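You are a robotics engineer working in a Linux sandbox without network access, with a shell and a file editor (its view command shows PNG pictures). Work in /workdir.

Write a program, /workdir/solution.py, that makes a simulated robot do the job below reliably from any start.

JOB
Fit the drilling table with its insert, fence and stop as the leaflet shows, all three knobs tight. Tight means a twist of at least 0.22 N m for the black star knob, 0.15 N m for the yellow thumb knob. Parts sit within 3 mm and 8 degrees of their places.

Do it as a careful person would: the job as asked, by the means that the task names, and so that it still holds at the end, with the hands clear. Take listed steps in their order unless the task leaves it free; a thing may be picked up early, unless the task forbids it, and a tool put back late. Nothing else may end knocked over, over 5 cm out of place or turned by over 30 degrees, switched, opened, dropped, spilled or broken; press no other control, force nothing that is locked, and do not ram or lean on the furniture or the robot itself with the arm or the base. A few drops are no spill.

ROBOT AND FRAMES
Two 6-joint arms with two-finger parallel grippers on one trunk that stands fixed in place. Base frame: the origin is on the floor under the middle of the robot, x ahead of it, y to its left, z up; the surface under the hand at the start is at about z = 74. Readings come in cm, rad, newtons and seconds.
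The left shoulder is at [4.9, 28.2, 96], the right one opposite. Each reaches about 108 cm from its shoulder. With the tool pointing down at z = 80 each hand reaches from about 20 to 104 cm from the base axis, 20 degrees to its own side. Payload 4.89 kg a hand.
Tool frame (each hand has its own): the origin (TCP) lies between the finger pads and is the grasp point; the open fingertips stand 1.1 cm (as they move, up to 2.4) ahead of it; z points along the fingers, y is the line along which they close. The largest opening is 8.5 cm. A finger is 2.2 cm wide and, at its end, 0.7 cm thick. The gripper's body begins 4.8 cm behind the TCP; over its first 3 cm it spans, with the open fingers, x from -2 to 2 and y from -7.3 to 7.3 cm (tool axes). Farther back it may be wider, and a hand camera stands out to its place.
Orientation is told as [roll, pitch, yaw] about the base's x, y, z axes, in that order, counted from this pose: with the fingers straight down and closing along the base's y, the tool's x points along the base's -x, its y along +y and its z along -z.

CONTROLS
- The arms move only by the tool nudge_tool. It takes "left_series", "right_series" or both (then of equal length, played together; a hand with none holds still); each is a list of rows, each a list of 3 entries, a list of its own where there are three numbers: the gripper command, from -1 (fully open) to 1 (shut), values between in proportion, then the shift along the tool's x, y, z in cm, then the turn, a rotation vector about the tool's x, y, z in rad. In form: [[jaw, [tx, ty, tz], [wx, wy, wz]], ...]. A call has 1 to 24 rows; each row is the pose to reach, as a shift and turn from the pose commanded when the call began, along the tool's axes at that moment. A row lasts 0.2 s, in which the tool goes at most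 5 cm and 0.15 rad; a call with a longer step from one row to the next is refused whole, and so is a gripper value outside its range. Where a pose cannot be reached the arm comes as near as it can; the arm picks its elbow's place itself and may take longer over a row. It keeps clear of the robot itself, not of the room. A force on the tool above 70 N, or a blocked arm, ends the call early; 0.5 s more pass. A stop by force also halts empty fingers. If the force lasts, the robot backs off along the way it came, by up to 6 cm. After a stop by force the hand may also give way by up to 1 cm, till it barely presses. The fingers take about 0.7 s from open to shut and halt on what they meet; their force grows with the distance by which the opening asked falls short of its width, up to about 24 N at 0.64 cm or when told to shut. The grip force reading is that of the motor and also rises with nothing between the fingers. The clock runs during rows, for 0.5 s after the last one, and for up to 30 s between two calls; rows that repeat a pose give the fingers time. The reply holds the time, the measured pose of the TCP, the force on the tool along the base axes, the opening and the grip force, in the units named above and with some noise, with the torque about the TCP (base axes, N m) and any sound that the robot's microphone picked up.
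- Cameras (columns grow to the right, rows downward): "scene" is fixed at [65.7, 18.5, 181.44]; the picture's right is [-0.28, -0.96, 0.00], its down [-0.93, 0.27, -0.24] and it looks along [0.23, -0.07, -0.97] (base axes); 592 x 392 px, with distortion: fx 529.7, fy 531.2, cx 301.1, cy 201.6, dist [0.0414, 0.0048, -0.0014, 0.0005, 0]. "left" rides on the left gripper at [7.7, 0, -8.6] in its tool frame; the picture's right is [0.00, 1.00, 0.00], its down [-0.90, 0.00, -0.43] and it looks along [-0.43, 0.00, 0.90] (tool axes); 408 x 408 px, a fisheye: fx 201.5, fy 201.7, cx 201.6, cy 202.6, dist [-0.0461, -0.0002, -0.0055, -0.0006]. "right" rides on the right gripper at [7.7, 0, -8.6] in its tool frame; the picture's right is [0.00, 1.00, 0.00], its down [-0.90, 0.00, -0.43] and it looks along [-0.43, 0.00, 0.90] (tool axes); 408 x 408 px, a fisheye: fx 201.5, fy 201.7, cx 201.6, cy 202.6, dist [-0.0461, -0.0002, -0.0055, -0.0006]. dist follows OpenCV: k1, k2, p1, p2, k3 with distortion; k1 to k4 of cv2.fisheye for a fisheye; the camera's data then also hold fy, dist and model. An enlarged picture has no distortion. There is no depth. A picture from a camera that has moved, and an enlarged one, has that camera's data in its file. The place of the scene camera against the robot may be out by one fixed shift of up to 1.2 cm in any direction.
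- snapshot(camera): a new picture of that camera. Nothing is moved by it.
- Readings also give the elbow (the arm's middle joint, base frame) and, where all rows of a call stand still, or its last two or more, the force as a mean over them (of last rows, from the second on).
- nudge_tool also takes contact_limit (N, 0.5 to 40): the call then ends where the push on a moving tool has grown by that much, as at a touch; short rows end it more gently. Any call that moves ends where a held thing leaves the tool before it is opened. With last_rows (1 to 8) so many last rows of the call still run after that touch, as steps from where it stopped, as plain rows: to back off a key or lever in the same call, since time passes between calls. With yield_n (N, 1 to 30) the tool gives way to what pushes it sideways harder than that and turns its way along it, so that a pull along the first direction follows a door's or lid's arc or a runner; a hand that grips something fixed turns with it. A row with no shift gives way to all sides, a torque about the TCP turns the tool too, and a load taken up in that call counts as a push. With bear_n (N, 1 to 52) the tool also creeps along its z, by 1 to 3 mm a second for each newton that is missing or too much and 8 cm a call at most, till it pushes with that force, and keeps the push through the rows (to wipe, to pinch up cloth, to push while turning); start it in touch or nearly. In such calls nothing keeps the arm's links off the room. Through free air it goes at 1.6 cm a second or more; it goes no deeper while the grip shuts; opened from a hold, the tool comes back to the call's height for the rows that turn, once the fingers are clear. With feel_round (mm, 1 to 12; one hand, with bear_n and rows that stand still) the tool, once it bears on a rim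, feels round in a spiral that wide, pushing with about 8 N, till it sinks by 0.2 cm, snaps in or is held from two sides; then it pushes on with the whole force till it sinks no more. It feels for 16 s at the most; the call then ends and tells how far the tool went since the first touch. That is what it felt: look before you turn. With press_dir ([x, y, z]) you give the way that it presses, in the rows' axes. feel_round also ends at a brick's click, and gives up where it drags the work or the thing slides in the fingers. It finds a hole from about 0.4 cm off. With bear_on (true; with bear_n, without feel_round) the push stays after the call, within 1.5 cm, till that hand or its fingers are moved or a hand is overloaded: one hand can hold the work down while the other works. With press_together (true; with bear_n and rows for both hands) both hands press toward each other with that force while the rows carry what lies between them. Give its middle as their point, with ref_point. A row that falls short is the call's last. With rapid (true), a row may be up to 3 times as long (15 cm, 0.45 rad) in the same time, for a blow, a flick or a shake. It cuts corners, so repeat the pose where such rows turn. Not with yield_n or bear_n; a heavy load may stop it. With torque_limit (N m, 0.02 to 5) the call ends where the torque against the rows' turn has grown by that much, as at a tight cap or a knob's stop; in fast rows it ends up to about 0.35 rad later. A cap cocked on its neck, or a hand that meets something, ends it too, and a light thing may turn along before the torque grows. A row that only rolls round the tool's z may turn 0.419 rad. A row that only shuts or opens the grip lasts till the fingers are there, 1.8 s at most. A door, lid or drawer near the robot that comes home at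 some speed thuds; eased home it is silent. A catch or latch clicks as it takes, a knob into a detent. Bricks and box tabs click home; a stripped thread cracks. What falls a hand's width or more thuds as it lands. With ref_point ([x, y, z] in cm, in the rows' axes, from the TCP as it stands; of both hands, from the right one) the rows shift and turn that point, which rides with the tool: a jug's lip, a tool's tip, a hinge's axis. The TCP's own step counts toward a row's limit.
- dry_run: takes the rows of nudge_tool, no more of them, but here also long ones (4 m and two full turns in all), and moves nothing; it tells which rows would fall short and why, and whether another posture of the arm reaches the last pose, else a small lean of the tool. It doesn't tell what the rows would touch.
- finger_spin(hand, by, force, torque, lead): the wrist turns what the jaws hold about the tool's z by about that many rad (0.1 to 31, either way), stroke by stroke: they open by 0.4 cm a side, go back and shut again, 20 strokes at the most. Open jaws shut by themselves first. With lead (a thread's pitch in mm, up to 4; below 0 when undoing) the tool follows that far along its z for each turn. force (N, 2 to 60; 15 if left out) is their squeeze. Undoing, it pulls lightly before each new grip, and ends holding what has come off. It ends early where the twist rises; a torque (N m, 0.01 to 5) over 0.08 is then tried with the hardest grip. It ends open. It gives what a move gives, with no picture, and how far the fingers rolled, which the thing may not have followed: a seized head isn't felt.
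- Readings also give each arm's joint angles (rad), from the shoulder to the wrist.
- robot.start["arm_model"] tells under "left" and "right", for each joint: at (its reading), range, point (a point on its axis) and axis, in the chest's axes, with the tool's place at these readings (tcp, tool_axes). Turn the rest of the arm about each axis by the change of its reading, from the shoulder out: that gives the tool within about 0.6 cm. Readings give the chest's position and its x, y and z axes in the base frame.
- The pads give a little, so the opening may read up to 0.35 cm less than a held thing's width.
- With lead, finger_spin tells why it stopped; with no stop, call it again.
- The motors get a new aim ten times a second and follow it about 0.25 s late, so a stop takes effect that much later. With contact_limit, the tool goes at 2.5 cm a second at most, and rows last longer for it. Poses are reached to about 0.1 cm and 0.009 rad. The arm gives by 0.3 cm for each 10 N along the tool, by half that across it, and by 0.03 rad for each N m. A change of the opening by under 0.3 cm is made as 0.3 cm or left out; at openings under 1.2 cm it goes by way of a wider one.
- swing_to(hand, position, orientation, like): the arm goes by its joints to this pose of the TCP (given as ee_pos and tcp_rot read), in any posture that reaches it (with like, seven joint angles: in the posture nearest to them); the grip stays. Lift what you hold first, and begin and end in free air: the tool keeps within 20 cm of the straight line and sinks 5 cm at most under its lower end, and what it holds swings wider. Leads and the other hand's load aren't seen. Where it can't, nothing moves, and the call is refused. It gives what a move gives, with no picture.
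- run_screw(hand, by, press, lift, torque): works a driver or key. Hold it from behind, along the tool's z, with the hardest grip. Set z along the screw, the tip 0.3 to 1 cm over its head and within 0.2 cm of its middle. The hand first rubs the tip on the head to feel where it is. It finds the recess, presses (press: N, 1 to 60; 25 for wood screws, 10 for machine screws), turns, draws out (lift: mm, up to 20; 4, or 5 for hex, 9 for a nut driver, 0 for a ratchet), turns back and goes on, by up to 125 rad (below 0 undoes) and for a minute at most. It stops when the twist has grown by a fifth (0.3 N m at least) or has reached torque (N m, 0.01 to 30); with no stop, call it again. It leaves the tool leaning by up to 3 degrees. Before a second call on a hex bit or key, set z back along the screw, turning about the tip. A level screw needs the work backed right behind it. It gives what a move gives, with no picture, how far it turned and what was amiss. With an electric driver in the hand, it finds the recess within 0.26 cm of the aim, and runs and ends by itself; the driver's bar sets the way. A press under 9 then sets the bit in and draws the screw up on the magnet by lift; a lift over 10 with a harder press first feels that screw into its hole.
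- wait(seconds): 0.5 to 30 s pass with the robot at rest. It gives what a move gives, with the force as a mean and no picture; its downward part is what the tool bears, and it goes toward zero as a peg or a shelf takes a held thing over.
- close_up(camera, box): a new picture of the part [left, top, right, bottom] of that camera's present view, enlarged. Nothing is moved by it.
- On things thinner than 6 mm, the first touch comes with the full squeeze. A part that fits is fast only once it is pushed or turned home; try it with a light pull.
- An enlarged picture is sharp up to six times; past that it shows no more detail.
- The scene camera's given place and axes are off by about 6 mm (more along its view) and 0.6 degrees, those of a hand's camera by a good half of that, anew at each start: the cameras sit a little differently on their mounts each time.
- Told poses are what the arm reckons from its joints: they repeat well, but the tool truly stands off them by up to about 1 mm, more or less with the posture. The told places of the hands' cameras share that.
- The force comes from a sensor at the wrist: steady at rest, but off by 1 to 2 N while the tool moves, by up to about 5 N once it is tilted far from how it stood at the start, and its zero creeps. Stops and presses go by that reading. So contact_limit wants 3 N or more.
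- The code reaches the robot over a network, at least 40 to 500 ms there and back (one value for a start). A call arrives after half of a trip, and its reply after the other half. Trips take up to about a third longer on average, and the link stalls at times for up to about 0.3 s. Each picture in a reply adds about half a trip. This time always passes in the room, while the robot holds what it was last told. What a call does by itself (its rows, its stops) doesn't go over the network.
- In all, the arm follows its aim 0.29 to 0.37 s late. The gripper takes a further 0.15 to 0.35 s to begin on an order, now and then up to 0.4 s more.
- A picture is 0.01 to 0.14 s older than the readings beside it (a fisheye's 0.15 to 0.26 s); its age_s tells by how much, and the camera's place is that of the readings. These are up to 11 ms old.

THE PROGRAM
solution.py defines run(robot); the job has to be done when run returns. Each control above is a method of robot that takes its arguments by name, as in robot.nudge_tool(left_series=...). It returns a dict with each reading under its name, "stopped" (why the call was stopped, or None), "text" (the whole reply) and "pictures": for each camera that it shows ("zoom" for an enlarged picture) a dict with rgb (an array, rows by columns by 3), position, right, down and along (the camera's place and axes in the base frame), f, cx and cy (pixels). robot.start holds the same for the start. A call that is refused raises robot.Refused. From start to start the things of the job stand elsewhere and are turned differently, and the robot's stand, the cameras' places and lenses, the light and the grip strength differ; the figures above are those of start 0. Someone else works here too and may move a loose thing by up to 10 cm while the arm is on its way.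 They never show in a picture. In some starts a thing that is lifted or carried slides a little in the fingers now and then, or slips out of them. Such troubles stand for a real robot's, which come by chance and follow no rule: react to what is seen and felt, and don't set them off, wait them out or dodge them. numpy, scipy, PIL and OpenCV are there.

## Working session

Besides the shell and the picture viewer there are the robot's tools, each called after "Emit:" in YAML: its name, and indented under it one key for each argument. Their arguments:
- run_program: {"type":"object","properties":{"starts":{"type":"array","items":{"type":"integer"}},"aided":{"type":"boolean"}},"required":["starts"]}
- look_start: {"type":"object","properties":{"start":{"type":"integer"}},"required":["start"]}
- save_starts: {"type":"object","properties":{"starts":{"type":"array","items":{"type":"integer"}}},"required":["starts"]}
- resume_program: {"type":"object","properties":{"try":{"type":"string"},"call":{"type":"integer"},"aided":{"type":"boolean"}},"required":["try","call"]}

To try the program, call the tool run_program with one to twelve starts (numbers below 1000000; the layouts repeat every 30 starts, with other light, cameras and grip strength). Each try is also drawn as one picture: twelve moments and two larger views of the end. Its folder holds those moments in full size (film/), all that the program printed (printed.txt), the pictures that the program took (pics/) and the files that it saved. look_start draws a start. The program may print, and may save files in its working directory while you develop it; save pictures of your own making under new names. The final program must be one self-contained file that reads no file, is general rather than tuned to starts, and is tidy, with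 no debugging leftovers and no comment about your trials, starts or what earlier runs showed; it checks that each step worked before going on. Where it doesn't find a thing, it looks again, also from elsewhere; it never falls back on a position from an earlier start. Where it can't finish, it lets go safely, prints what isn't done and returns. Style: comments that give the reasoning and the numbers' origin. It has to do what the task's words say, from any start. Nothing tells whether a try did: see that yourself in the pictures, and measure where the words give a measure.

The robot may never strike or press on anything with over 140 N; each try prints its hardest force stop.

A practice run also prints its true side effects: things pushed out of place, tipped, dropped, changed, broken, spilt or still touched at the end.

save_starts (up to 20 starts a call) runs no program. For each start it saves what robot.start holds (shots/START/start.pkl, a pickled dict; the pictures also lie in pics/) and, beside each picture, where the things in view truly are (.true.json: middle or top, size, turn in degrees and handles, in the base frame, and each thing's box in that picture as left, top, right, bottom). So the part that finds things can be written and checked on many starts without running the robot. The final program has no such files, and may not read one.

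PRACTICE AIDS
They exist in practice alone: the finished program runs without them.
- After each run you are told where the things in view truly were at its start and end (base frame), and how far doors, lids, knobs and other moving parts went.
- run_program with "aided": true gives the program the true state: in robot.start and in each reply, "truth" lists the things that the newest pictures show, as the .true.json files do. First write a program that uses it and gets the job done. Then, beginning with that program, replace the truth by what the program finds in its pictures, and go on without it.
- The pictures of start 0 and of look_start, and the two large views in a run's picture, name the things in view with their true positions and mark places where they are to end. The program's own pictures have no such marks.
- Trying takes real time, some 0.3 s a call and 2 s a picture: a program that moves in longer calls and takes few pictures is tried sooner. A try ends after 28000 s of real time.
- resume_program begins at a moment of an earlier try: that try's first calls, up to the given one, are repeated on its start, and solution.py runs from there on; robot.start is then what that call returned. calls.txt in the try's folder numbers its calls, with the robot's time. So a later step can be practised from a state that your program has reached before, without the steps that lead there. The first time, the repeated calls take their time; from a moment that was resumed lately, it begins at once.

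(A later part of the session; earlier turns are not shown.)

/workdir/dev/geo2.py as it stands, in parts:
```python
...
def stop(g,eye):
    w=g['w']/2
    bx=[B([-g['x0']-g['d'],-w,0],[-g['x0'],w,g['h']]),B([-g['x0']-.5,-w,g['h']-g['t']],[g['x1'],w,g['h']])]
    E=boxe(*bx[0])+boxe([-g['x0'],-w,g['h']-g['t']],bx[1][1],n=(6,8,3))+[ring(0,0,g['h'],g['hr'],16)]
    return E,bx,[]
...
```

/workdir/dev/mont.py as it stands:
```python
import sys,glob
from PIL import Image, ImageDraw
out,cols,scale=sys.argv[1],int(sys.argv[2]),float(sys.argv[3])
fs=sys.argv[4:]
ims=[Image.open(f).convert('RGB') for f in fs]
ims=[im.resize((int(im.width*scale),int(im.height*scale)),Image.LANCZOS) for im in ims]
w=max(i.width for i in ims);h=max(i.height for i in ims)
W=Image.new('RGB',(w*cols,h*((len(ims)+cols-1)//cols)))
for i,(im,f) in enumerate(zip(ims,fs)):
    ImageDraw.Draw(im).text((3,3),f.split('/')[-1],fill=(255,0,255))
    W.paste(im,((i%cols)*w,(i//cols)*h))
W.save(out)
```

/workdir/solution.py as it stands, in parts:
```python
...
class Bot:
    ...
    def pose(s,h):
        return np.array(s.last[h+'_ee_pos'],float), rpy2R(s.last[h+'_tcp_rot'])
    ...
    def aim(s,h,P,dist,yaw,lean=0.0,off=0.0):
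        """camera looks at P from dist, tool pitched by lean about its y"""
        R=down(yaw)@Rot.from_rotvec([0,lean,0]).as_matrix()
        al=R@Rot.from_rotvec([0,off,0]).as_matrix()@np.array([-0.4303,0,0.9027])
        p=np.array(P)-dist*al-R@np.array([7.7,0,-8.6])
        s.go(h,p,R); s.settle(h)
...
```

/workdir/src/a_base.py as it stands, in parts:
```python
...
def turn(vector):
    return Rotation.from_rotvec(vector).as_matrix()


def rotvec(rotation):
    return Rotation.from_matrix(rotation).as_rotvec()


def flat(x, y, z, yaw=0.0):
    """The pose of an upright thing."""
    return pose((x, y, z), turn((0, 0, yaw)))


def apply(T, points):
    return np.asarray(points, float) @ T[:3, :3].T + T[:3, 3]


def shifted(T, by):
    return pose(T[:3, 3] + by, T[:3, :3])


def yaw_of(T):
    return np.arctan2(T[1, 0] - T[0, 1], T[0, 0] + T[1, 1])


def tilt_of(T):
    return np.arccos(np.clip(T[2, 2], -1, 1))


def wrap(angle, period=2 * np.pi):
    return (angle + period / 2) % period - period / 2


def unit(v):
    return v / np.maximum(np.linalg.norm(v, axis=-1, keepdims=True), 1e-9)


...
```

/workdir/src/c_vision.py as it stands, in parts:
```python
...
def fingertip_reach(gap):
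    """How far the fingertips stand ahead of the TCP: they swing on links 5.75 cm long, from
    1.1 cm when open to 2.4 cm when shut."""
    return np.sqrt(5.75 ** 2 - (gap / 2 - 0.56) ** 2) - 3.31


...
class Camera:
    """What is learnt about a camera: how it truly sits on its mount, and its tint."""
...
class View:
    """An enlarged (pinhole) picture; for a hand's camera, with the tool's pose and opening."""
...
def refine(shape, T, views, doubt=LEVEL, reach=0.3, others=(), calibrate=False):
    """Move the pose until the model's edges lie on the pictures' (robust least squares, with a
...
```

```bash
cd /workdir && python3 -c "
import pickle
d=pickle.load(open('shots/3/start.pkl','rb'))
print(d.keys())
for k,v in d['pictures'].items(): print(k,{a:b for a,b in v.items() if a!='rgb'})
for k in ('left','right'): print(d['arm_model'][k])
"; sed -n 1,12p runs/011_start3/calls.txt | cut -c1-200; cat dev/e4.py; cut -c1-220 runs/008_start0/printed.txt | head -30
```

```text
dict_keys(['stopped', 'text', 't', 'left_ee_pos', 'left_tcp_rot', 'left_force', 'left_ft_torque', 'left_finger_gap', 'left_grip_force', 'left_joint angles', 'left_elbow', 'right_ee_pos', 'right_tcp_rot', 'right_force', 'right_ft_torque', 'right_finger_gap', 'right_grip_force', 'right_joint angles', 'right_elbow', 'chest position', 'chest axes', 'pictures', 'arm_model'])
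scene {'position': array([ 66.47,  11.14, 182.96]), 'right': array([-0.0276, -0.9996,  0.    ]), 'down': array([-0.9785,  0.0271, -0.2046]), 'along': array([ 0.2045, -0.0057, -0.9789]), 'f': 529.7, 'cx': 301.1, 'cy': 201.6, 'fy': 531.2, 'dist': array([ 0.0414,  0.0048, -0.0014,  0.0005,  0.    ]), 'model': 'radial', 'age_s': 0.036}
right {'position': array([ 44.28, -21.06, 115.78]), 'right': array([-7.e-04,  1.e+00,  8.e-04]), 'down': array([9.032e-01, 4.000e-04, 4.293e-01]), 'along': array([ 0.4293,  0.001 , -0.9032]), 'f': 201.5, 'cx': 201.6, 'cy': 202.6, 'fy': 201.7, 'dist': array([-0.0461, -0.0002, -0.0055, -0.0006]), 'model': 'fisheye', 'age_s': 0.235}
left {'position': array([ 63.02,  27.54, 108.41]), 'right': array([-1.4e-03,  1.0e+00,  1.0e-04]), 'down': array([0.9031, 0.0012, 0.4296]), 'along': array([ 4.296e-01,  6.000e-04, -9.031e-01]), 'f': 201.5, 'cx': 201.6, 'cy': 202.6, 'fy': 201.7, 'dist': array([-0.0461, -0.0002, -0.0055, -0.0006]), 'model': 'fisheye', 'age_s': 0.227}
{'at': [0.01693, 0.41818, 0.0, 1.43326, 1.85145, 1.57045, 0.01693], 'range': [[-2.96706, 2.96706], [-1.65806, 1.95477], [0.0, 0.0], [0.03491, 2.86234], [-1.15192, 4.76475], [-2.96706, 2.96706], [-3.05433, 3.05433]], 'point': [[6.0, 42.0, 0.0], [5.77, 28.2, 0.0], [5.77, 28.2, 0.0], [23.24, 41.01, 38.84], [60.91, 40.37, 27.98], [60.69, 27.67, 27.98], [70.69, 27.49, 17.98]], 'axis': [[0.0, 0.0, -1.0], [0.017, 0.9999, 0.0], [0.0, 0.0, 0.0], [0.017, 0.9999, 0.0], [-0.017, -0.9999, 0.0], [0.9999, -0.017, 0.0001], [-0.0001, 0.0004, 1.0]], 'slides': [False, False, False, False, False, False, False], 'tcp': [70.69, 27.49, 3.78], 'tool_axes': [[-1.0, 0.0, -0.0001], [0.0, 1.0, -0.0004], [0.0001, -0.0004, -1.0]]}
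{'at': [0.159, 0.00314, 0.0, 1.7455, 1.74865, 1.57045, 0.15952], 'range': [[-2.96706, 2.96706], [-1.65806, 1.95477], [0.0, 0.0], [0.03491, 2.86234], [-1.15192, 4.76475], [-2.96706, 2.96706], [-3.05433, 3.05433]], 'point': [[6.0, -42.0, 0.0], [3.82, -28.37, 0.0], [3.82, -28.37, 0.0], [6.02, -41.29, 42.5], [44.12, -35.18, 35.56], [42.11, -22.64, 35.56], [51.98, -21.05, 25.56]], 'axis': [[0.0, 0.0, 1.0], [-0.1583, 0.9874, 0.0], [0.0, 0.0, 0.0], [-0.1583, 0.9874, 0.0], [0.1583, -0.9874, 0.0], [-0.9874, -0.1583, 0.0002], [-0.0002, 0.0004, -1.0]], 'slides': [False, False, False, False, False, False, False], 'tcp': [51.98, -21.05, 11.36], 'tool_axes': [[-1.0, 0.0007, 0.0002], [0.0007, 1.0, 0.0004], [-0.0002, 0.0004, -1.0]]}
1 2.2 s nudge_tool
2 4.3 s nudge_tool
3 4.4 s snapshot
4 4.5 s close_up
5 4.5 s close_up
6 4.6 s close_up
7 7.5 s nudge_tool
8 8.6 s nudge_tool
9 8.6 s close_up
10 12.0 s nudge_tool
11 14.0 s nudge_tool
12 14.0 s close_up
def run(robot):
    b=Bot(robot)
    h='right'
    tgt=np.array([76,8,86.])
    b.go('left',[55,50,100],down(0))
    b.go(h,tgt+[0,0,3],down(0))
    b.go(h,tgt,down(0))
    print('iterate')
    for k in range(4): b.go(h,tgt,down(0))
    b.settle(h); b.show(h); b.last=robot.wait(seconds=2); b.show(h)
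    print('raw steps')
    for d in ([.03,0,0],[.03,0,0],[.03,0,0],[-.03,0,0],[-.03,0,0],[-.03,0,0],[0,.03,0],[0,.03,0],[0,.03,0],[0,-.03,0],[0,-.03,0],[0,-.03,0],[0,0,.3],[0,0,.3],[0,0,.3],[0,0,.3],[0,0,-.3],[0,0,-.3],[0,0,-.3],[0,0,-.3]):
        b.last=robot.nudge_tool(right_series=[[-1,d,[0,0,0]]]); print(d,b.last[h+'_ee_pos'],b.last[h+'_tcp_rot'],b.last[h+'_joint angles'])
    for w in ([0,0,.002],[0,0,.002],[0,0,.002],[0,0,-.002],[0,0,-.002],[0,0,-.002],[0,0,-.002],[.003,0,0],[.003,0,0],[-.003,0,0],[-.003,0,0],[-.003,0,0]):
        b.last=robot.nudge_tool(right_series=[[-1,[0,0,0],w]]); print(w,b.last[h+'_ee_pos'],b.last[h+'_tcp_rot'],b.last[h+'_joint angles'])
    for j in (-.8,-.6,-.4,-.2,0,.2,.4,.6,.8,.4,0,-.4):
        b.grip(h,j)
t 2.1 left aim [ 55  50 100] at [54.95, 50.01, 100.02] [-0.004, -0.002, 0.0] F [0.6, -0.4, -0.3] T [0.06, 0.08, 0.01] gap 8.52 0.0 stop None []
long [-0.04 -0.03 -0.07] [-0.002  0.001  0.   ]
plain [-0.03 -0.03 -0.02] [ 0.002  0.002 -0.001]
plain [-0.03 -0.03 -0.03] [-0.005 -0.003 -0.   ]
plain [-0.02 -0.07 -0.05] [-0.004 -0.003  0.001]
plain [-0.03 -0.06 -0.09] [-0.005 -0.004 -0.001]
z [ 0.02 -0.09 -0.06] [-0.003 -0.003 -0.001]
z [-0.01  0.01 -0.06] [ 0.001  0.001 -0.001]
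z [-0.03 -0.02 -0.04] [-0.006 -0.002  0.003]
z [-0.   -0.05 -0.04] [-0.004 -0.001  0.001]
z+yaw [-0.   -0.04 -0.06] [-0.002  0.    -0.001]
z+yaw [ 0.02 -0.05 -0.  ] [-0.002 -0.    -0.002]
z+yaw [-0.01 -0.   -0.06] [-0.     0.005  0.   ]
z+yaw [ 0.   -0.09 -0.05] [-0.003 -0.002  0.   ]
z+yaw big [-0.06 -0.06 -0.04] [ 0.    -0.     0.001]
z+yaw big [-0.   -0.01 -0.04] [-0.    -0.003 -0.001]
z+yaw big [-0.   -0.05  0.01] [0.002 0.003 0.002]
z+yaw big [-0.03  0.   -0.03] [ 0.003  0.001 -0.002]
z+pitch [-0.01 -0.04 -0.07] [-0.001 -0.    -0.002]
z+pitch [ 0.01 -0.07  0.02] [-0.002  0.001 -0.001]
z+pitch [-0.02 -0.01 -0.01] [ 0.004 -0.002  0.001]
z+pitch [-0.02 -0.07  0.03] [ 0.003 -0.001 -0.003]
down [-0.04 -0.04 -0.04] [ 0.003 -0.001 -0.003]
down [ 0.01 -0.03 -0.04] [ 0.003 -0.003 -0.003]
down [ 0.   -0.05 -0.05] [ 0.003 -0.001 -0.003]
hold [ 0.   -0.05 -0.04] [ 0.003 -0.003 -0.003]
long [-0.04 -0.02 -0.01] [0.007 0.002 0.002]
plain [-0.01 -0.05 -0.05] [0.003 0.005 0.005]
plain [-0.02 -0.01 -0.02] [-0.001 -0.001  0.001]
plain [-0.02 -0.03  0.02] [ 0.001 -0.006 -0.003]
```

```bash
cd /workdir && cat > src/d_hand.py <<'EOF'


# ------------------------------------------------------------------------------------ hands

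class Failed(Exception):
    """A step cannot be finished."""


DOWN = np.diag([-1.0, 1.0, -1.0])
OPEN, SHUT = 8.5, 0.0


def tool_pose(position, yaw=0.0, lean=0.0):
    """Fingers down and closing along y at yaw 0; lean points them away from the camera's side."""
    return pose(position, turn((0, 0, yaw)) @ DOWN @ turn((0, -lean, 0)))


def tool_yaw(T):
    return np.arctan2(-T[0, 1], T[1, 1])


def between(A, B, step=4.0, angle=0.13):
    """Poses from A (left out) to B, within a row's limits of 5 cm and 0.15 rad. The turn about the
    upright goes the way that the wrist can: never through a yaw of 180 degrees."""
    shift, yaw = B[:3, 3] - A[:3, 3], tool_yaw(B) - tool_yaw(A)
    rest = rotvec(A[:3, :3].T @ turn((0, 0, -yaw)) @ B[:3, :3])
    n = int(max(1, np.ceil(norm(shift) / step), np.ceil((abs(yaw) + norm(rest)) / angle)))
    return [pose(A[:3, 3] + s * shift, turn((0, 0, s * yaw)) @ A[:3, :3] @ turn(s * rest))
            for s in np.arange(1, n + 1) / n]


class Hand:
    def __init__(self, robot, name):
        self.robot, self.name, self.side = robot, name, 1 if name == 'left' else -1
        self.camera, self.opening = Camera(name), OPEN
        self.read(robot.start)
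        self.aim = self.tool                      # rows count from the pose commanded last
        self.lens = robot.start['pictures'][name]
        self.eye = inverse(self.tool) @ View(self.lens, self.camera).told

    def read(self, reply):
        angles = reply[self.name + '_tcp_rot']
        self.tool = pose(reply[self.name + '_ee_pos'], Rotation.from_euler('xyz', angles).as_matrix() @ DOWN)
        self.gap, self.force = reply[self.name + '_finger_gap'], np.array(reply[self.name + '_force'])
        self.stopped, self.reply = reply['stopped'], reply

    def rows(self, poses):
        jaw = float(1 - self.opening / 4.25)
        steps = [inverse(self.aim) @ T for T in poses]
        return {self.name + '_series': [[jaw, D[:3, 3].tolist(), rotvec(D[:3, :3]).tolist()] for D in steps]}

    def play(self, poses, **options):
        """Run through the poses; returns whether it got to the end without a stop."""
        for first in range(0, len(poses), 22):
            part = poses[first:first + 22]
            self.read(self.robot.nudge_tool(**self.rows(part), **options))
            miss = inverse(part[-1]) @ self.tool
            miss = np.r_[miss[:3, 3], rotvec(miss[:3, :3])]
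            # A free move lands within 0.1 cm and 0.009 rad of its aim, so the reading corrects
            # the aim kept here only in part; after anything else the reading is all there is.
            landed = not self.stopped and norm(miss[:3]) < 0.2 and norm(miss[3:]) < 0.015
            self.aim = part[-1] @ pose(0.3 * miss[:3], turn(0.3 * miss[3:])) if landed else self.tool
            log('    %s t=%.1f' % (self.name, self.reply['t']), np.round(self.tool[:3, 3], 2), 'F', self.force, 'gap', self.gap, self.stopped or '', options or '')
            if self.stopped:
                return False
        return True

    def go(self, *targets, step=4.0, still=0, **options):
        """Straight moves through the targets, then as many rows at rest as still says."""
        poses = []
        for A, B in zip((self.aim,) + targets, targets):
            poses += between(A, B, step)
        return self.play(poses + poses[-1:] * still, **options)

    def rise(self, by, **options):
        return self.go(shifted(self.aim, by * UP), **options)

    def grip(self, opening):
        self.opening = float(np.clip(opening, SHUT, OPEN))
        self.play([self.aim] * 3)

    def reaches(self, T):
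        return 'every row is in reach' in self.robot.dry_run(**self.rows([T]))['text']

    def settle_at(self, T, tolerance=0.025):
        """The joints stick, so a move lands up to 0.07 cm off and small corrections are swallowed.
        Step aside and come back until the level error and the yaw are small."""
        self.go(T)
        for attempt in range(8):
            miss = inverse(T) @ self.tool
            off, askew = norm((self.tool - T)[:2, 3]), abs(rotvec(miss[:3, :3])[2])
            if off < tolerance * (1 + attempt / 6) and askew < 0.003 * (1 + attempt / 6):
                return
            a = 2.4 * attempt
            aside = shifted(T, (0.3 * np.cos(a), 0.3 * np.sin(a), 0.3))
            self.go(aside @ pose(rotation=turn((0, 0, 0.04 * (askew > 0.003)))), T)

    def look(self, point, radius):
        """An enlarged picture of what lies within radius of the point."""
        q = apply(inverse(self.tool @ self.eye), point)
        angle = np.arccos(unit(q)[2])
        f, k1 = self.lens['f'], self.lens['dist'][0]
        middle = (self.lens['cx'], self.lens['cy']) + f * angle * (1 + k1 * angle ** 2) * unit(q[:2])
        half = np.clip(f * np.arctan(radius / norm(q)), 30, 140)
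        size = np.array(self.lens['rgb'].shape[1::-1])
        middle = np.clip(middle, half, size - half)
        box = np.r_[middle - half, middle + half].astype(int).tolist()
        picture = self.robot.close_up(camera=self.name, box=box)['pictures']['zoom']
        return View(picture, self.camera, self.tool, self.gap)

    def viewpoint(self, point, distance, yaw, lean=0.0):
        """The tool pose from which the camera has the point straight ahead."""
        T = tool_pose((0, 0, 0), yaw, lean)
        return shifted(T, point - apply(T @ self.eye, (0, 0, distance)))
EOF
cat > dev/x1.py <<'EOF'

def log(*a): print(*a, flush=True)
NAMES={'drilling table':TABLE,'drilling insert':INSERT,'drilling fence':FENCE,'fence stop':STOP,'fence washer':WASHER,'black star knob':STAR,'yellow thumb knob':THUMB}
def truth_pose(t):
    s=NAMES[t['name']]; yaw=np.radians(t['yaw']+90); x,y,_=t['centre']; z0,z1=t['foot_top_z']
    off={'fence':-2.26,'stop':1.135}.get(s.name,0)
    z=z0+2.5 if s is TABLE else z0
    if s in (STAR,THUMB): yaw+=np.pi/2
    return s,flat(x+off*np.cos(yaw),y+off*np.sin(yaw),z,yaw)
def fmt(T): return '%s yaw %.3f tilt %.3f'%(np.round(T[:3,3],2),yaw_of(T),tilt_of(T))
def truths(robot):
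    r=robot.snapshot(camera='scene')
    out=[truth_pose(t) for t in r['truth'] if t['name'] in NAMES]
    for (s,T),t in zip(out,[t for t in r['truth'] if t['name'] in NAMES]): log('  true',s.name,fmt(T),t['tilt'])
    return out
def travel(h,T,z=90):
    up=shifted(h.aim,(0,0,max(0,z-h.aim[2,3]))); over=shifted(T,(0,0,max(0,z-T[2,3])))
    h.go(up,over,T,still=1)
def calibrate(h,T,yaws):
    views=[]
    for yaw,lean in yaws:
        c=apply(T,(-1,0,0))
        h.go(h.viewpoint(c,25,yaw,lean),still=2); views.append(h.look(c,17))
    T,m=refine(TABLE,T,views,LEVEL,1.5); T,m=refine(TABLE,T,views,(1,1,.1,1e-4,1e-4,.3),0.6,calibrate=True)
    T,m=refine(TABLE,T,views,(1,1,.1,1e-4,1e-4,.3),0.2,calibrate=True)
    log('calib',h.name,fmt(T),m,np.round(h.camera.mount[:3,3],2),np.round(rotvec(h.camera.mount[:3,:3]),4))
    return T
def examine(h,s,T,yaw,others=(),dist=17,turns=(0.6,0),lean=0):
    views=[]; c=apply(T,s.middle)
    for d in turns:
        V=h.viewpoint(c,dist,yaw+d,lean); travel(h,V,0); views.append(h.look(c,s.radius+1))
    T,m=refine(s,T,views,UPRIGHT,0.5,others); T,m=refine(s,T,views,UPRIGHT,0.15,others)
    log('examine',s.name,fmt(T),m); return T
def in_hand(h,s,H,doubt):
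    T=h.tool@H; v=h.look(apply(T,s.middle),s.radius+0.5)
    T2,m=refine(s,T,[v],doubt,0.2); log('inhand',s.name,np.round((T2-T)[:3,3],3),np.round(rotvec(T2[:3,:3]@T[:3,:3].T),3),m)
    return inverse(h.tool)@T2
def lower(h,by,limit=4):
    return h.rise(-by,step=0.15,contact_limit=limit)
def run(robot):
    L,R=Hand(robot,'left'),Hand(robot,'right')
    for h in (L,R): h.go(tool_pose((52,48*h.side,102)))
    th=truths(robot); get=lambda s:[T for a,T in th if a is s]
    T=get(TABLE)[0]
    travel(L,L.viewpoint(apply(T,(-1,0,0)),25,-1.5))
    T=calibrate(L,T,[(-1.5,0),(-.7,0.3),(0,0),(0.7,-0.3),(1.5,0)])
    yaw=yaw_of(T)+np.pi/2
    L.grip(6.0)
    G=tool_pose(apply(T,(POCKET_X,0,-0.7+fingertip_reach(6.6))),yaw)
    travel(L,shifted(G,(0,0,1.5)),0); lower(L,1.5); L.grip(6.7)
    T2=flat(65,T[1,3],T[2,3],0)
    L.go(T2@inverse(T)@G,step=0.8); L.grip(6.0); L.rise(8)
    T=examine(L,TABLE,T2,0,dist=25,turns=(1.2,0))
    # insert
    I=get(INSERT)[0]; travel(L,L.viewpoint(I[:3,3],22,1.0))
    I=examine(L,INSERT,I,np.pi/2,dist=19,turns=(-.6,0))
    G=tool_pose(apply(I,(0,0,0.65+fingertip_reach(5))),yaw_of(I)+np.pi/2)
    L.grip(5.8); L.go(shifted(G,(0,0,2))); L.settle_at(shifted(G,(0,0,1.5))); lower(L,1.5); L.grip(0)
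    H=inverse(L.tool)@I; L.rise(4,still=2); H=in_hand(L,INSERT,H,(.3,.3,.1,.03,.03,.05))
    goal=T@flat(POCKET_X,0,-1.4)
    travel(L,shifted(goal@inverse(H),(0,0,2.0)),86); H=in_hand(L,INSERT,H,(.3,.3,.1,.03,.03,.05))
    L.settle_at(shifted(goal@inverse(H),(0,0,1.9))); lower(L,2.2); log('insert at',fmt(L.tool@H),'goal',fmt(goal))
    L.grip(5.8); L.rise(8)
    # fence
    F=get(FENCE)[0]; travel(L,L.viewpoint(apply(F,FENCE.middle),26,0.3),92)
    F=examine(L,FENCE,F,np.pi/2,dist=26,turns=(-1.2,0))
    G=tool_pose(apply(F,(0,0,FENCE_HEIGHT-2.2+fingertip_reach(1.8))),yaw_of(F)+np.pi/2)
    L.grip(3.2); L.go(shifted(G,(0,0,5))); L.settle_at(shifted(G,(0,0,3))); lower(L,3); L.grip(0)
    H=inverse(L.tool)@F; L.rise(7,still=2); H=in_hand(L,FENCE,H,(.3,.3,.1,.03,.03,.05))
    goal=T@flat(STUD_X-HOLE_X,0,0)
    travel(L,shifted(goal@inverse(H),(0,0,3.6)),88); H=in_hand(L,FENCE,H,(.3,.3,.1,.03,.03,.05))
    L.settle_at(shifted(goal@inverse(H),(0,0,3.5))); lower(L,3.8); log('fence at',fmt(L.tool@H),'goal',fmt(goal))
    L.grip(3.2); L.rise(10); L.go(tool_pose((52,48,102)))
    truths(robot)
EOF
cat src/[a-d]_*.py dev/x1.py > solution.py
```

```text
(no output)
```

Emit:
run_program:
  starts: [0]
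  aided: true

```text
start 0: the program ran to its end; ended at 124 s after 72 calls; force stops 0; side effects: none; picture: runs/012_start0/film.png
truly, at the start (base frame, cm): drilling table middle [87.6, 7.8, 76.7], turned -86.0 degrees; drilling insert middle [88.8, 34.1, 75.6], turned -92.0 degrees; drilling fence middle [96.9, 40.9, 78.1], turned -92.0 degrees; fence stop middle [89.4, 48.1, 77.5], turned -92.0 degrees; fence washer middle [89.5, -12.5, 75.8], turned -90.0 degrees; fence washer middle [96.5, -12.5, 75.8], turned -90.0 degrees; black star knob middle [96.5, -20.5, 76.9], turned -90.0 degrees; black star knob middle [90.5, -26.0, 76.9], turned -90.0 degrees; yellow thumb knob middle [96.5, -32.0, 76.3], turned -90.0 degrees; knob board middle [93.0, -22.5, 74.8], turned -90.0 degrees
truly, at the end (base frame, cm): drilling table middle [87.6, 7.8, 76.7], turned -86.0 degrees; drilling insert middle [61.0, 7.8, 74.7], turned -89.0 degrees; drilling fence middle [70.6, 7.8, 77.2], turned -92.0 degrees; fence stop middle [89.4, 48.1, 77.5], turned -92.0 degrees; fence washer middle [89.5, -12.5, 75.8], turned -90.0 degrees; fence washer middle [96.5, -12.5, 75.8], turned -90.0 degrees; black star knob middle [96.5, -20.5, 76.9], turned -90.0 degrees; black star knob middle [90.5, -26.0, 76.9], turned -90.0 degrees; yellow thumb knob middle [96.5, -32.0, 76.3], turned -90.0 degrees
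 0.  -0.5  0.3] gap 5.01  {'contact_limit': 4}
insert at [60.94  7.7  75.08] yaw 0.014 tilt 0.003 goal [60.94  7.66 75.39] yaw 0.015 tilt 0.000
    left t=78.3 [60.95  7.66 77.84] F [ 0.  -0.4  0.6] gap 5.79  
    left t=79.5 [60.97  7.69 85.81] F [ 0.  -0.1  0.1] gap 5.79  
    left t=83.5 [93.5  39.93 91.74] F [-0.7 -0.6 -0.2] gap 5.79  
    left t=85.0 [93.66 39.64 91.76] F [ 0.3 -0.4  0.1] gap 5.79  
    left t=88.1 [96.22 37.7  91.75] F [-0.4 -0.1  0.1] gap 5.79  
examine fence [94.64 40.93 74.9 ] yaw -0.030 tilt 0.000 0.9941002949852508
    left t=90.2 [96.21 37.72 91.76] F [-0.3  0.1  0.2] gap 3.21  
    left t=91.5 [94.6  40.85 84.36] F [ 0.  -0.5  0.2] gap 3.21  
    left t=92.5 [94.64 40.87 82.41] F [-0.6 -0.2  0.4] gap 3.21  
    left t=93.7 [94.65 40.97 82.31] F [-0.2 -0.6  0. ] gap 3.21  
    left t=94.8 [94.64 40.89 82.28] F [-0.5  0.   0.2] gap 3.21  
    left t=96.0 [94.63 40.93 82.28] F [ 0.2 -0.1  0.6] gap 3.21  
    left t=100.8 [94.66 40.92 79.34] F [ 0.  -0.2  0. ] gap 3.21  {'contact_limit': 4}
    left t=102.5 [94.67 40.92 79.36] F [0.3 0.2 0. ] gap 1.8  
    left t=104.1 [94.64 40.91 86.3 ] F [ 0.2 -0.1 -2.5] gap 1.8  
inhand fence [ 0.041 -0.037  0.009] [ 0.001 -0.001 -0.001] 0.975609756097561
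    left t=107.9 [68.09  7.78 84.81] F [-0.4 -0.2 -2. ] gap 1.8  
inhand fence [-0.011  0.024 -0.014] [ 0.003 -0.     0.002] 0.975609756097561
    left t=109.2 [68.1   7.8  84.76] F [-0.3 -0.2 -2. ] gap 1.8  
    left t=110.3 [68.06  7.79 84.82] F [ 0.4 -0.2 -1.8] gap 1.8  
    left t=115.6 [68.04  7.78 81.55] F [-0.1 -0.5 -1.8] gap 1.8  {'contact_limit': 4}
    left t=117.2 [68.06  7.78 80.93] F [ 0.1 -0.2 -1.6] gap 1.8  {'contact_limit': 4}
fence at [68.06  7.77 76.46] yaw 0.013 tilt 0.002 goal [68.04  7.77 76.79] yaw 0.015 tilt 0.000
    left t=119.2 [68.07  7.79 80.94] F [-0.2 -0.1  0.7] gap 3.24  
    left t=120.5 [68.03  7.82 91.02] F [ 0.  -0.5  0. ] gap 3.24  
    left t=124.1 [ 52.01  48.03 102.03] F [-0.1 -0.3  0.3] gap 3.24  
  true table [87.6  7.8 76.5] yaw 0.070 tilt 0.000 0
  true insert [61.   7.8 74. ] yaw 0.017 tilt 0.000 0
  true fence [68.34  7.88 74.  ] yaw -0.035 tilt 0.000 0
  true stop [90.53 48.06 74.9 ] yaw -0.035 tilt 0.000 0
  true washer [ 89.5 -12.5  75.7] yaw 0.000 tilt 0.000 0
  true washer [ 96.5 -12.5  75.7] yaw 0.000 tilt 0.000 0
  true star knob [ 96.5 -20.5  74.9] yaw 1.571 tilt 0.000 0
  true star knob [ 90.5 -26.   74.9] yaw 1.571 tilt 0.000 0
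  true thumb knob [ 96.5 -32.   74.9] yaw 1.571 tilt 0.000 0
```

```bash
cd /workdir && sed -n 10,45p runs/012_start0/printed.txt | cut -c1-170; python3 dev/mont.py pics/m.png 4 0.8 $(ls runs/012_start0/pics/*zoom.png | head -12)
```

```text
  true star knob [ 90.5 -26.   74.9] yaw 1.571 tilt 0.000 0
  true thumb knob [ 96.5 -32.   74.9] yaw 1.571 tilt 0.000 0
    left t=8.4 [86.37 10.87 90.4 ] F [0.  0.  0.2] gap 8.52  
    left t=9.8 [86.44 10.85 90.38] F [-0.2  0.1 -0.2] gap 8.52  
    left t=13.0 [81.17 12.3  88.9 ] F [-0.1  0.6  0. ] gap 8.52  
    left t=16.0 [83.46  7.76 90.34] F [ 0.1 -0.1 -0.2] gap 8.52  
    left t=18.2 [86.2   8.32 90.56] F [ 0.2 -0.1 -0.6] gap 8.52  
    left t=21.6 [86.29  4.62 90.46] F [ 0.2  0.  -0.1] gap 8.52  
calib left [87.63  7.7  76.52] yaw 0.073 tilt 0.000 0.9972948602344455 [0.2  0.11 0.24] [ 0.0047 -0.0026  0.0009]
    left t=24.0 [86.3   4.63 90.46] F [0.4 0.1 0. ] gap 6.03  
    left t=26.2 [83.62  7.34 79.08] F [ 0.3 -0.6  0.3] gap 6.03  
    left t=28.5 [83.64  7.33 78.37] F [0.  0.1 1. ] gap 6.03 stopped in row 8 (left hand): the force on the tool changed by as much as was asked; the commanded pose now l
    left t=30.1 [83.64  7.33 78.37] F [-0.3  0.   0.2] gap 6.75  
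    left t=35.2 [66.49  7.66 77.71] F [0.1 0.  0.2] gap 6.72  
    left t=37.4 [60.97  7.73 77.49] F [ 0.3 -0.4 -0.3] gap 6.72  
    left t=39.2 [60.98  7.73 77.49] F [ 0.2 -0.2 -0.3] gap 6.03  
    left t=40.5 [60.97  7.71 85.55] F [ 0.4  0.3 -0.2] gap 6.03  
    left t=42.5 [63.85  4.75 90.37] F [-0.2  0.1 -0.6] gap 6.03  
    left t=46.1 [61.9   7.76 90.43] F [ 0.  -1.   0.1] gap 6.03  
examine table [64.94  7.72 76.79] yaw 0.015 tilt 0.000 0.10114942528735632
    left t=49.6 [87.77 32.58 86.11] F [0.1 0.  0.4] gap 6.03  
    left t=51.2 [88.46 33.65 84.06] F [ 0.3 -0.2  0. ] gap 6.03  
    left t=53.8 [88.77 33.57 84.11] F [-0.2 -0.4  0. ] gap 6.03  
examine insert [88.82 34.12 74.89] yaw -0.029 tilt 0.000 0.9788135593220338
    left t=55.4 [88.77 33.57 84.12] F [-0.1 -0.4 -0.2] gap 5.73  
    left t=56.6 [88.83 34.11 79.64] F [ 0.2 -0.2  0.4] gap 5.73  
    left t=57.6 [88.87 34.13 79.15] F [ 0.2 -0.7  0.4] gap 5.73  
    left t=58.7 [88.85 34.11 79.16] F [ 0.1 -0.3  0.1] gap 5.73  
    left t=61.5 [88.84 34.09 77.63] F [-0.1  0.   0.1] gap 5.73  {'contact_limit': 4}
    left t=63.9 [88.83 34.09 77.64] F [ 0.1 -0.1  0.3] gap 5.01  
    left t=65.2 [88.81 34.1  81.61] F [ 0.3 -0.2 -0.4] gap 5.01  
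inhand insert [0.014 0.045 0.016] [ 0.013 -0.002  0.001] 1.0
    left t=69.3 [60.81  7.68 80.1 ] F [-0.1 -0.4  0. ] gap 5.01  
inhand insert [-0.012 -0.002 -0.027] [ 0.001 -0.002 -0.003] 1.0
    left t=70.5 [60.92  7.66 79.98] F [-0.3 -0.1 -0.1] gap 5.01  
    left t=71.7 [60.91  7.65 80.05] F [ 0.3 -0.2  0. ] gap 5.01  
```

View /workdir/pics/m.png

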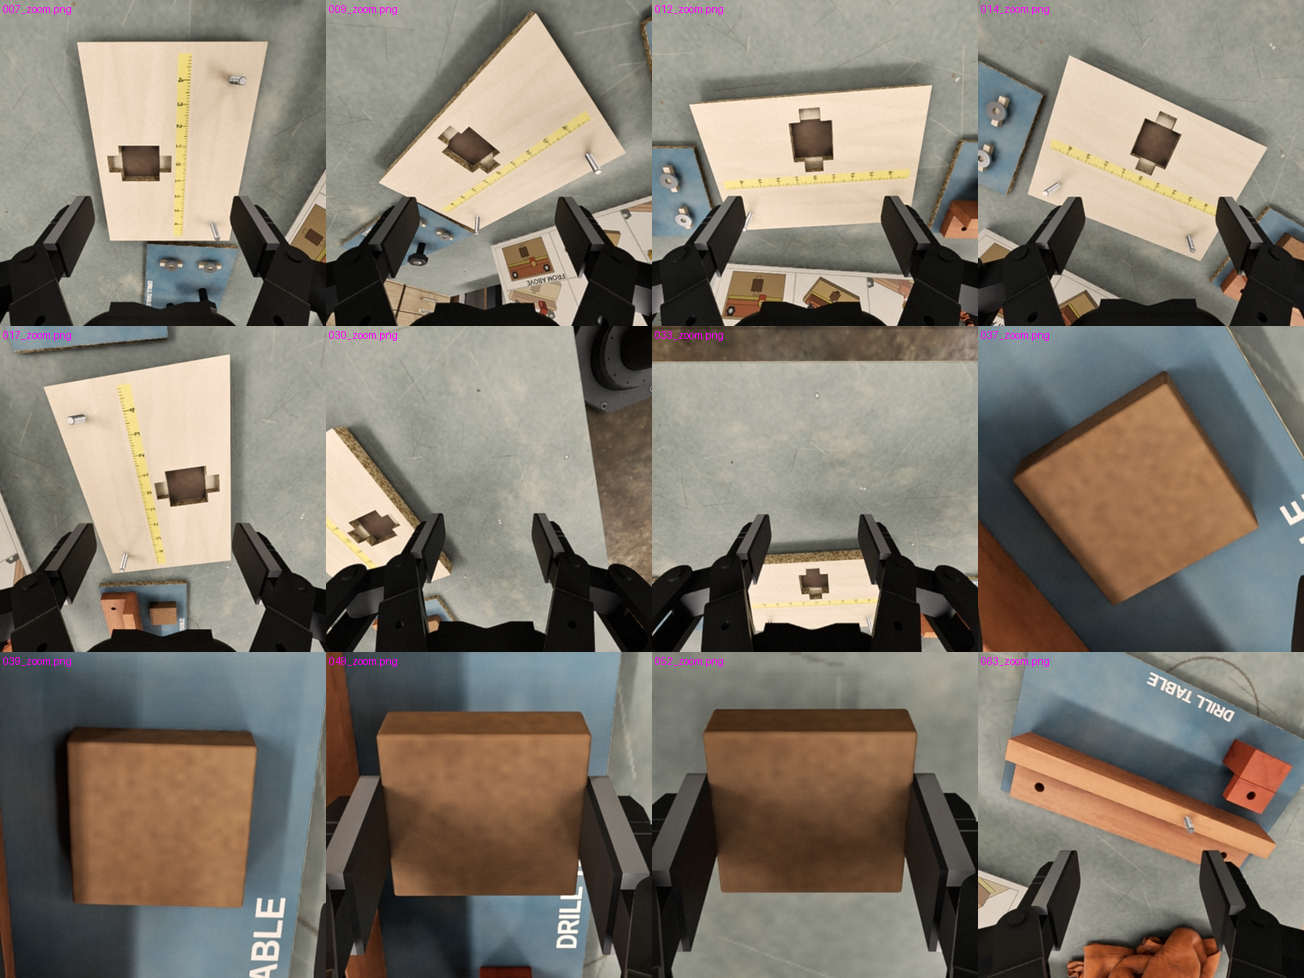

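```bash
cd /workdir && grep -m1 stopped runs/012_start0/printed.txt; python3 - <<'EOF'
s=open('dev/x1.py').read()
a=s.index("    yaw=yaw_of(T)+np.pi/2"); b=s.index("    T=examine(L,TABLE")
s=s[:a]+'''    L.grip(2.6)
    G=tool_pose(apply(T,(POCKET_X-1.0,0,-0.9+fingertip_reach(3.5))),yaw_of(T))
    travel(L,shifted(G,(0,0,1.5)),0); lower(L,1.5); L.grip(3.55)
    T2=flat(65,T[1,3],T[2,3],0)
    L.go(T2@inverse(T)@shifted(G,(-.35,0,0)),step=0.8); L.go(shifted(L.aim,(0.3,0,0))); L.grip(2.6); L.rise(8); L.grip(OPEN)
'''+s[b:]
s=s.replace("    truths(robot)\n","",1) if False else s
s=s[:s.rindex("    truths(robot)")]+'''    travel(R,R.viewpoint(apply(T,(-1,0,0)),25,-1.5),95)
    T=calibrate(R,T,[(-1.5,0),(-.7,0.3),(0,0),(0.7,-0.3),(1.5,0)])
    for W,sy in zip(get(WASHER),(1,-1)):
        lean=0 if W[0,3]<92 else 0.2
        travel(R,R.viewpoint(W[:3,3],17,0.6,lean),88)
        W=examine(R,WASHER,W,0,dist=16.5,lean=lean)
        G=tool_pose(W[:3,3]+(0,0,0.15),0,lean); G=G@pose((0,0,0.45-fingertip_reach(2.4)))
        R.grip(3.6); R.settle_at(shifted(G,(0,0,1.5))); lower(R,1.5); R.grip(0)
        H=inverse(R.tool)@W; R.rise(3,still=2); H=in_hand(R,WASHER,H,(.3,.3,.1,.05,.05,.05))
        goal=T@flat(STUD_X,sy*STUD_Y,FOOT_HEIGHT)
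        def over(H,z):
            G=tool_pose((0,0,0),0,lean); return shifted(G,goal[:3,3]+(0,0,z)-(G@H)[:3,3])
        travel(R,over(H,2.0),85); H=in_hand(R,WASHER,H,(.3,.3,.1,.05,.05,.05))
        R.settle_at(over(H,1.9)); lower(R,2.0); log('washer at',fmt(R.tool@H),'goal',fmt(goal))
        R.grip(3.0); R.rise(5,still=2); R.look(goal[:3,3],3)
    K=get(STAR)[1]
    travel(R,R.viewpoint(K[:3,3]+(0,0,2),19,0.6),90)
    K=examine(R,STAR,K,0,dist=19)
    G=tool_pose(K[:3,3]+(0,0,2.85+fingertip_reach(3.8)),wrap(yaw_of(K),np.pi/3)+np.pi/6*0)
    G=tool_pose(G[:3,3],wrap(yaw_of(K),np.pi/3))
    R.grip(5.2); R.settle_at(shifted(G,(0,0,2))); lower(R,2); R.grip(0)
    H=inverse(R.tool)@K; R.rise(3,still=2); H=in_hand(R,STAR,H,(.3,.3,.1,.05,.05,.05))
    goal=T@flat(STUD_X,STUD_Y,STUD_HEIGHT)
    def over(H,z):
        G=tool_pose((0,0,0),0); return shifted(G,goal[:3,3]+(0,0,z)-(G@H)[:3,3])
    travel(R,over(H,0.8),89); H=in_hand(R,STAR,H,(.3,.3,.1,.05,.05,.05))
    R.settle_at(over(H,0.6)); lower(R,2.0); log('knob at',fmt(R.tool@H),'goal',fmt(goal))
    R.look(goal[:3,3],3)
    truths(robot)
'''
open('dev/x1.py','w').write(s)
EOF
sed -i "s/self.stopped or '', options or '')/(self.stopped or '')[:70], options or '')/" src/d_hand.py
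cat src/[a-d]_*.py dev/x1.py > solution.py
```

```text
    left t=28.5 [83.64  7.33 78.37] F [0.  0.1 1. ] gap 6.03 stopped in row 8 (left hand): the force on the tool changed by as much as was asked; the commanded pose now lies on the row's line, as far along as the tool got {'contact_limit': 4}
```

Emit:
run_program:
  starts: [0]
  aided: true

```text
start 0: the program ran to its end; ended at 239 s after 143 calls; force stops 0; side effects: drill knob is still touched; picture: runs/013_start0/film.png
truly, at the start (base frame, cm): drilling table middle [87.6, 7.8, 76.7], turned -86.0 degrees; drilling insert middle [88.8, 34.1, 75.6], turned -92.0 degrees; drilling fence middle [96.9, 40.9, 78.1], turned -92.0 degrees; fence stop middle [89.4, 48.1, 77.5], turned -92.0 degrees; fence washer middle [89.5, -12.5, 75.8], turned -90.0 degrees; fence washer middle [96.5, -12.5, 75.8], turned -90.0 degrees; black star knob middle [96.5, -20.5, 76.9], turned -90.0 degrees; black star knob middle [90.5, -26.0, 76.9], turned -90.0 degrees; yellow thumb knob middle [96.5, -32.0, 76.3], turned -90.0 degrees; knob board middle [93.0, -22.5, 74.8], turned -90.0 degrees
truly, at the end (base frame, cm): drilling table middle [65.1, 7.8, 76.7], turned -90.0 degrees; drilling insert middle [61.1, 7.8, 75.8], turned -90.0 degrees; drilling fence middle [70.5, 7.7, 79.7], turned -90.0 degrees; fence stop middle [89.4, 48.1, 77.5], turned -92.0 degrees; fence washer middle [71.6, 17.7, 78.1], turned -90.0 degrees; fence washer middle [71.6, -2.3, 78.1], turned -90.0 degrees; black star knob middle [96.5, -20.5, 76.9], turned -90.0 degrees; black star knob middle [71.6, 17.8, 81.1], turned -60.0 degrees; yellow thumb knob middle [96.5, -32.0, 76.3], turned -90.0 degrees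; fence board middle [92.5, 41.0, 74.4], turned -92.0 degrees
1.22 -2.27 81.92] F [-0.1  0.3 -0.6] gap 2.4  
inhand washer [ 0.028 -0.019  0.003] [-0. -0.  0.] 0.967032967032967
    right t=201.9 [71.22 -2.28 81.85] F [ 0.1  0.3 -0.4] gap 2.4  
    right t=203.1 [71.25 -2.29 81.84] F [-0.1  0.6 -0.7] gap 2.4  
    right t=206.0 [71.27 -2.28 80.53] F [0.  0.  0.2] gap 2.4 stopped in row 11 (right hand): the force on the tool changed by as mu {'contact_limit': 4}
washer at [71.69 -2.18 78.46] yaw 0.000 tilt 0.010 goal [71.67 -2.19 77.84] yaw -0.003 tilt 0.000
    right t=207.7 [71.27 -2.28 80.53] F [ 0.2  0.  -0.3] gap 3.0  
    right t=209.3 [71.28 -2.28 85.48] F [ 0.   0.3 -0.6] gap 3.0  
    right t=212.9 [ 89.92 -26.39  85.49] F [-0.1  0.4  0.1] gap 2.97  
    right t=214.5 [ 89.97 -26.39  85.51] F [-0.4  0.5  0. ] gap 2.97  
    right t=217.1 [ 89.87 -26.02  85.55] F [-0.1  0.  -0.6] gap 2.97  
examine star knob [ 90.63 -25.89  74.74] yaw 1.572 tilt 0.000 0.8498293515358362
    right t=219.2 [ 89.87 -26.02  85.55] F [-0.3  0.  -0.3] gap 5.19  
    right t=221.1 [ 90.66 -25.9   81.91] F [-0.3 -0.2 -0.6] gap 5.16  
    right t=222.3 [ 90.62 -25.87  81.88] F [-0.3  0.2 -0.5] gap 5.16  
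    right t=225.8 [ 90.64 -25.83  79.87] F [-0.2  0.2 -0.5] gap 5.16  {'contact_limit': 4}
    right t=228.2 [ 90.62 -25.9   79.88] F [-0.2  0.3 -0.1] gap 3.81  
    right t=229.6 [ 90.63 -25.89  82.82] F [-0.4  0.  -0.8] gap 3.81  
inhand star knob [0.083 0.027 0.008] [-0.019  0.005  0.004] 0.8582089552238806
    right t=233.8 [71.69 17.72 85.22] F [-0.5  0.  -1. ] gap 3.81  
inhand star knob [ 0.045 -0.04   0.03 ] [-0.007  0.003 -0.007] 0.8731343283582089
    right t=235.0 [71.69 17.74 85.09] F [-0.4  0.2 -0.9] gap 3.81  
    right t=236.2 [71.64 17.81 85.08] F [-0.4 -0.2 -0.6] gap 3.81  
    right t=238.6 [71.64 17.81 84.02] F [-0.6 -0.1  0.1] gap 3.81 stopped in row 9 (right hand): the force on the tool changed by as muc {'contact_limit': 4}
knob at [71.73 17.85 78.92] yaw 2.089 tilt 0.026 goal [71.72 17.81 79.34] yaw -0.003 tilt 0.000
  true table [65.1  7.8 76.5] yaw 0.000 tilt 0.000 0
  true insert [61.1  7.8 75.1] yaw 0.000 tilt 0.000 0
  true fence [68.24  7.7  76.5 ] yaw 0.000 tilt 0.000 0
  true stop [90.53 48.06 74.9 ] yaw -0.035 tilt 0.000 0
  true washer [71.6 17.7 78. ] yaw 0.000 tilt 0.000 0
  true washer [71.6 -2.3 78. ] yaw 0.000 tilt 0.000 0
  true star knob [ 96.5 -20.5  74.9] yaw 1.571 tilt 0.000 0
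  true star knob [71.6 17.8 79. ] yaw 2.094 tilt 0.000 0
  true thumb knob [ 96.5 -32.   74.9] yaw 1.571 tilt 0.000 0
```

```bash
cd /workdir && grep -v "^    " runs/013_start0/printed.txt | sed -n 10,45p | cut -c1-170; grep stopped runs/013_start0/printed.txt | cut -c1-100; python3 dev/mont.py pics/m.png 4 0.8 $(ls runs/013_start0/pics/*zoom.png | tail -16)
```

```text
calib left [87.63  7.7  76.52] yaw 0.073 tilt 0.000 0.9972948602344455 [0.2  0.11 0.24] [ 0.0047 -0.0026  0.0009]
examine table [65.14  7.68 76.53] yaw -0.002 tilt 0.000 0.9977426636568849
examine insert [88.82 34.11 74.91] yaw -0.030 tilt 0.000 0.9745762711864406
inhand insert [ 0.034 -0.023 -0.035] [ 0.007 -0.006  0.001] 1.0
inhand insert [-0.015  0.052 -0.023] [0.004 0.005 0.001] 1.0
insert at [61.14  7.69 76.35] yaw -0.001 tilt 0.002 goal [61.14  7.69 75.13] yaw -0.002 tilt 0.000
examine fence [94.65 40.93 74.87] yaw -0.030 tilt 0.000 0.9970326409495549
inhand fence [ 0.052 -0.043  0.013] [ 0.001 -0.003 -0.001] 0.975609756097561
inhand fence [-0.002  0.042  0.035] [-0.006  0.001 -0.001] 0.975609756097561
fence at [68.26  7.65 76.53] yaw -0.004 tilt 0.004 goal [68.24  7.67 76.53] yaw -0.002 tilt 0.000
calib right [65.2   7.83 76.34] yaw -0.003 tilt 0.000 0.9171171171171171 [ 0.05  0.15 -0.49] [0.003  0.0006 0.0017]
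examine washer [ 89.61 -12.37  75.58] yaw 0.000 tilt 0.000 0.9671361502347418
inhand washer [ 0.034  0.105 -0.013] [ 0.009 -0.011  0.   ] 0.967032967032967
inhand washer [-0.012 -0.012  0.012] [-0.001  0.001  0.   ] 0.945054945054945
washer at [71.72 17.8  78.2 ] yaw 0.000 tilt 0.020 goal [71.72 17.81 77.84] yaw -0.003 tilt 0.000
examine washer [ 96.61 -12.38  75.59] yaw -0.000 tilt 0.000 0.9953051643192489
inhand washer [ 0.024  0.093 -0.016] [ 0.008 -0.005  0.   ] 0.967032967032967
inhand washer [ 0.028 -0.019  0.003] [-0. -0.  0.] 0.967032967032967
washer at [71.69 -2.18 78.46] yaw 0.000 tilt 0.010 goal [71.67 -2.19 77.84] yaw -0.003 tilt 0.000
examine star knob [ 90.63 -25.89  74.74] yaw 1.572 tilt 0.000 0.8498293515358362
inhand star knob [0.083 0.027 0.008] [-0.019  0.005  0.004] 0.8582089552238806
inhand star knob [ 0.045 -0.04   0.03 ] [-0.007  0.003 -0.007] 0.8731343283582089
knob at [71.73 17.85 78.92] yaw 2.089 tilt 0.026 goal [71.72 17.81 79.34] yaw -0.003 tilt 0.000
  true table [65.1  7.8 76.5] yaw 0.000 tilt 0.000 0
  true insert [61.1  7.8 75.1] yaw 0.000 tilt 0.000 0
  true fence [68.24  7.7  76.5 ] yaw 0.000 tilt 0.000 0
  true stop [90.53 48.06 74.9 ] yaw -0.035 tilt 0.000 0
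  true washer [71.6 17.7 78. ] yaw 0.000 tilt 0.000 0
  true washer [71.6 -2.3 78. ] yaw 0.000 tilt 0.000 0
  true star knob [ 96.5 -20.5  74.9] yaw 1.571 tilt 0.000 0
  true star knob [71.6 17.8 79. ] yaw 2.094 tilt 0.000 0
  true thumb knob [ 96.5 -32.   74.9] yaw 1.571 tilt 0.000 0
    left t=30.8 [82.64  7.26 78.26] F [-0.4  0.2  1.3] gap 2.55 stopped in row 10 (left hand): the f
    left t=84.2 [61.14  7.72 79.13] F [-0.3 -0.4  0.5] gap 5.01 stopped in row 7 (left hand): the fo
    left t=123.8 [68.28  7.62 80.89] F [ 0.1  0.2 -1.7] gap 1.8 stopped in row 4 (left hand): the fo
    right t=175.9 [71.71 17.69 80.34] F [-0.1 -0.2  0.7] gap 2.4 stopped in row 14 (right hand): the
    right t=206.0 [71.27 -2.28 80.53] F [0.  0.  0.2] gap 2.4 stopped in row 11 (right hand): the fo
    right t=238.6 [71.64 17.81 84.02] F [-0.6 -0.1  0.1] gap 3.81 stopped in row 9 (right hand): the
```

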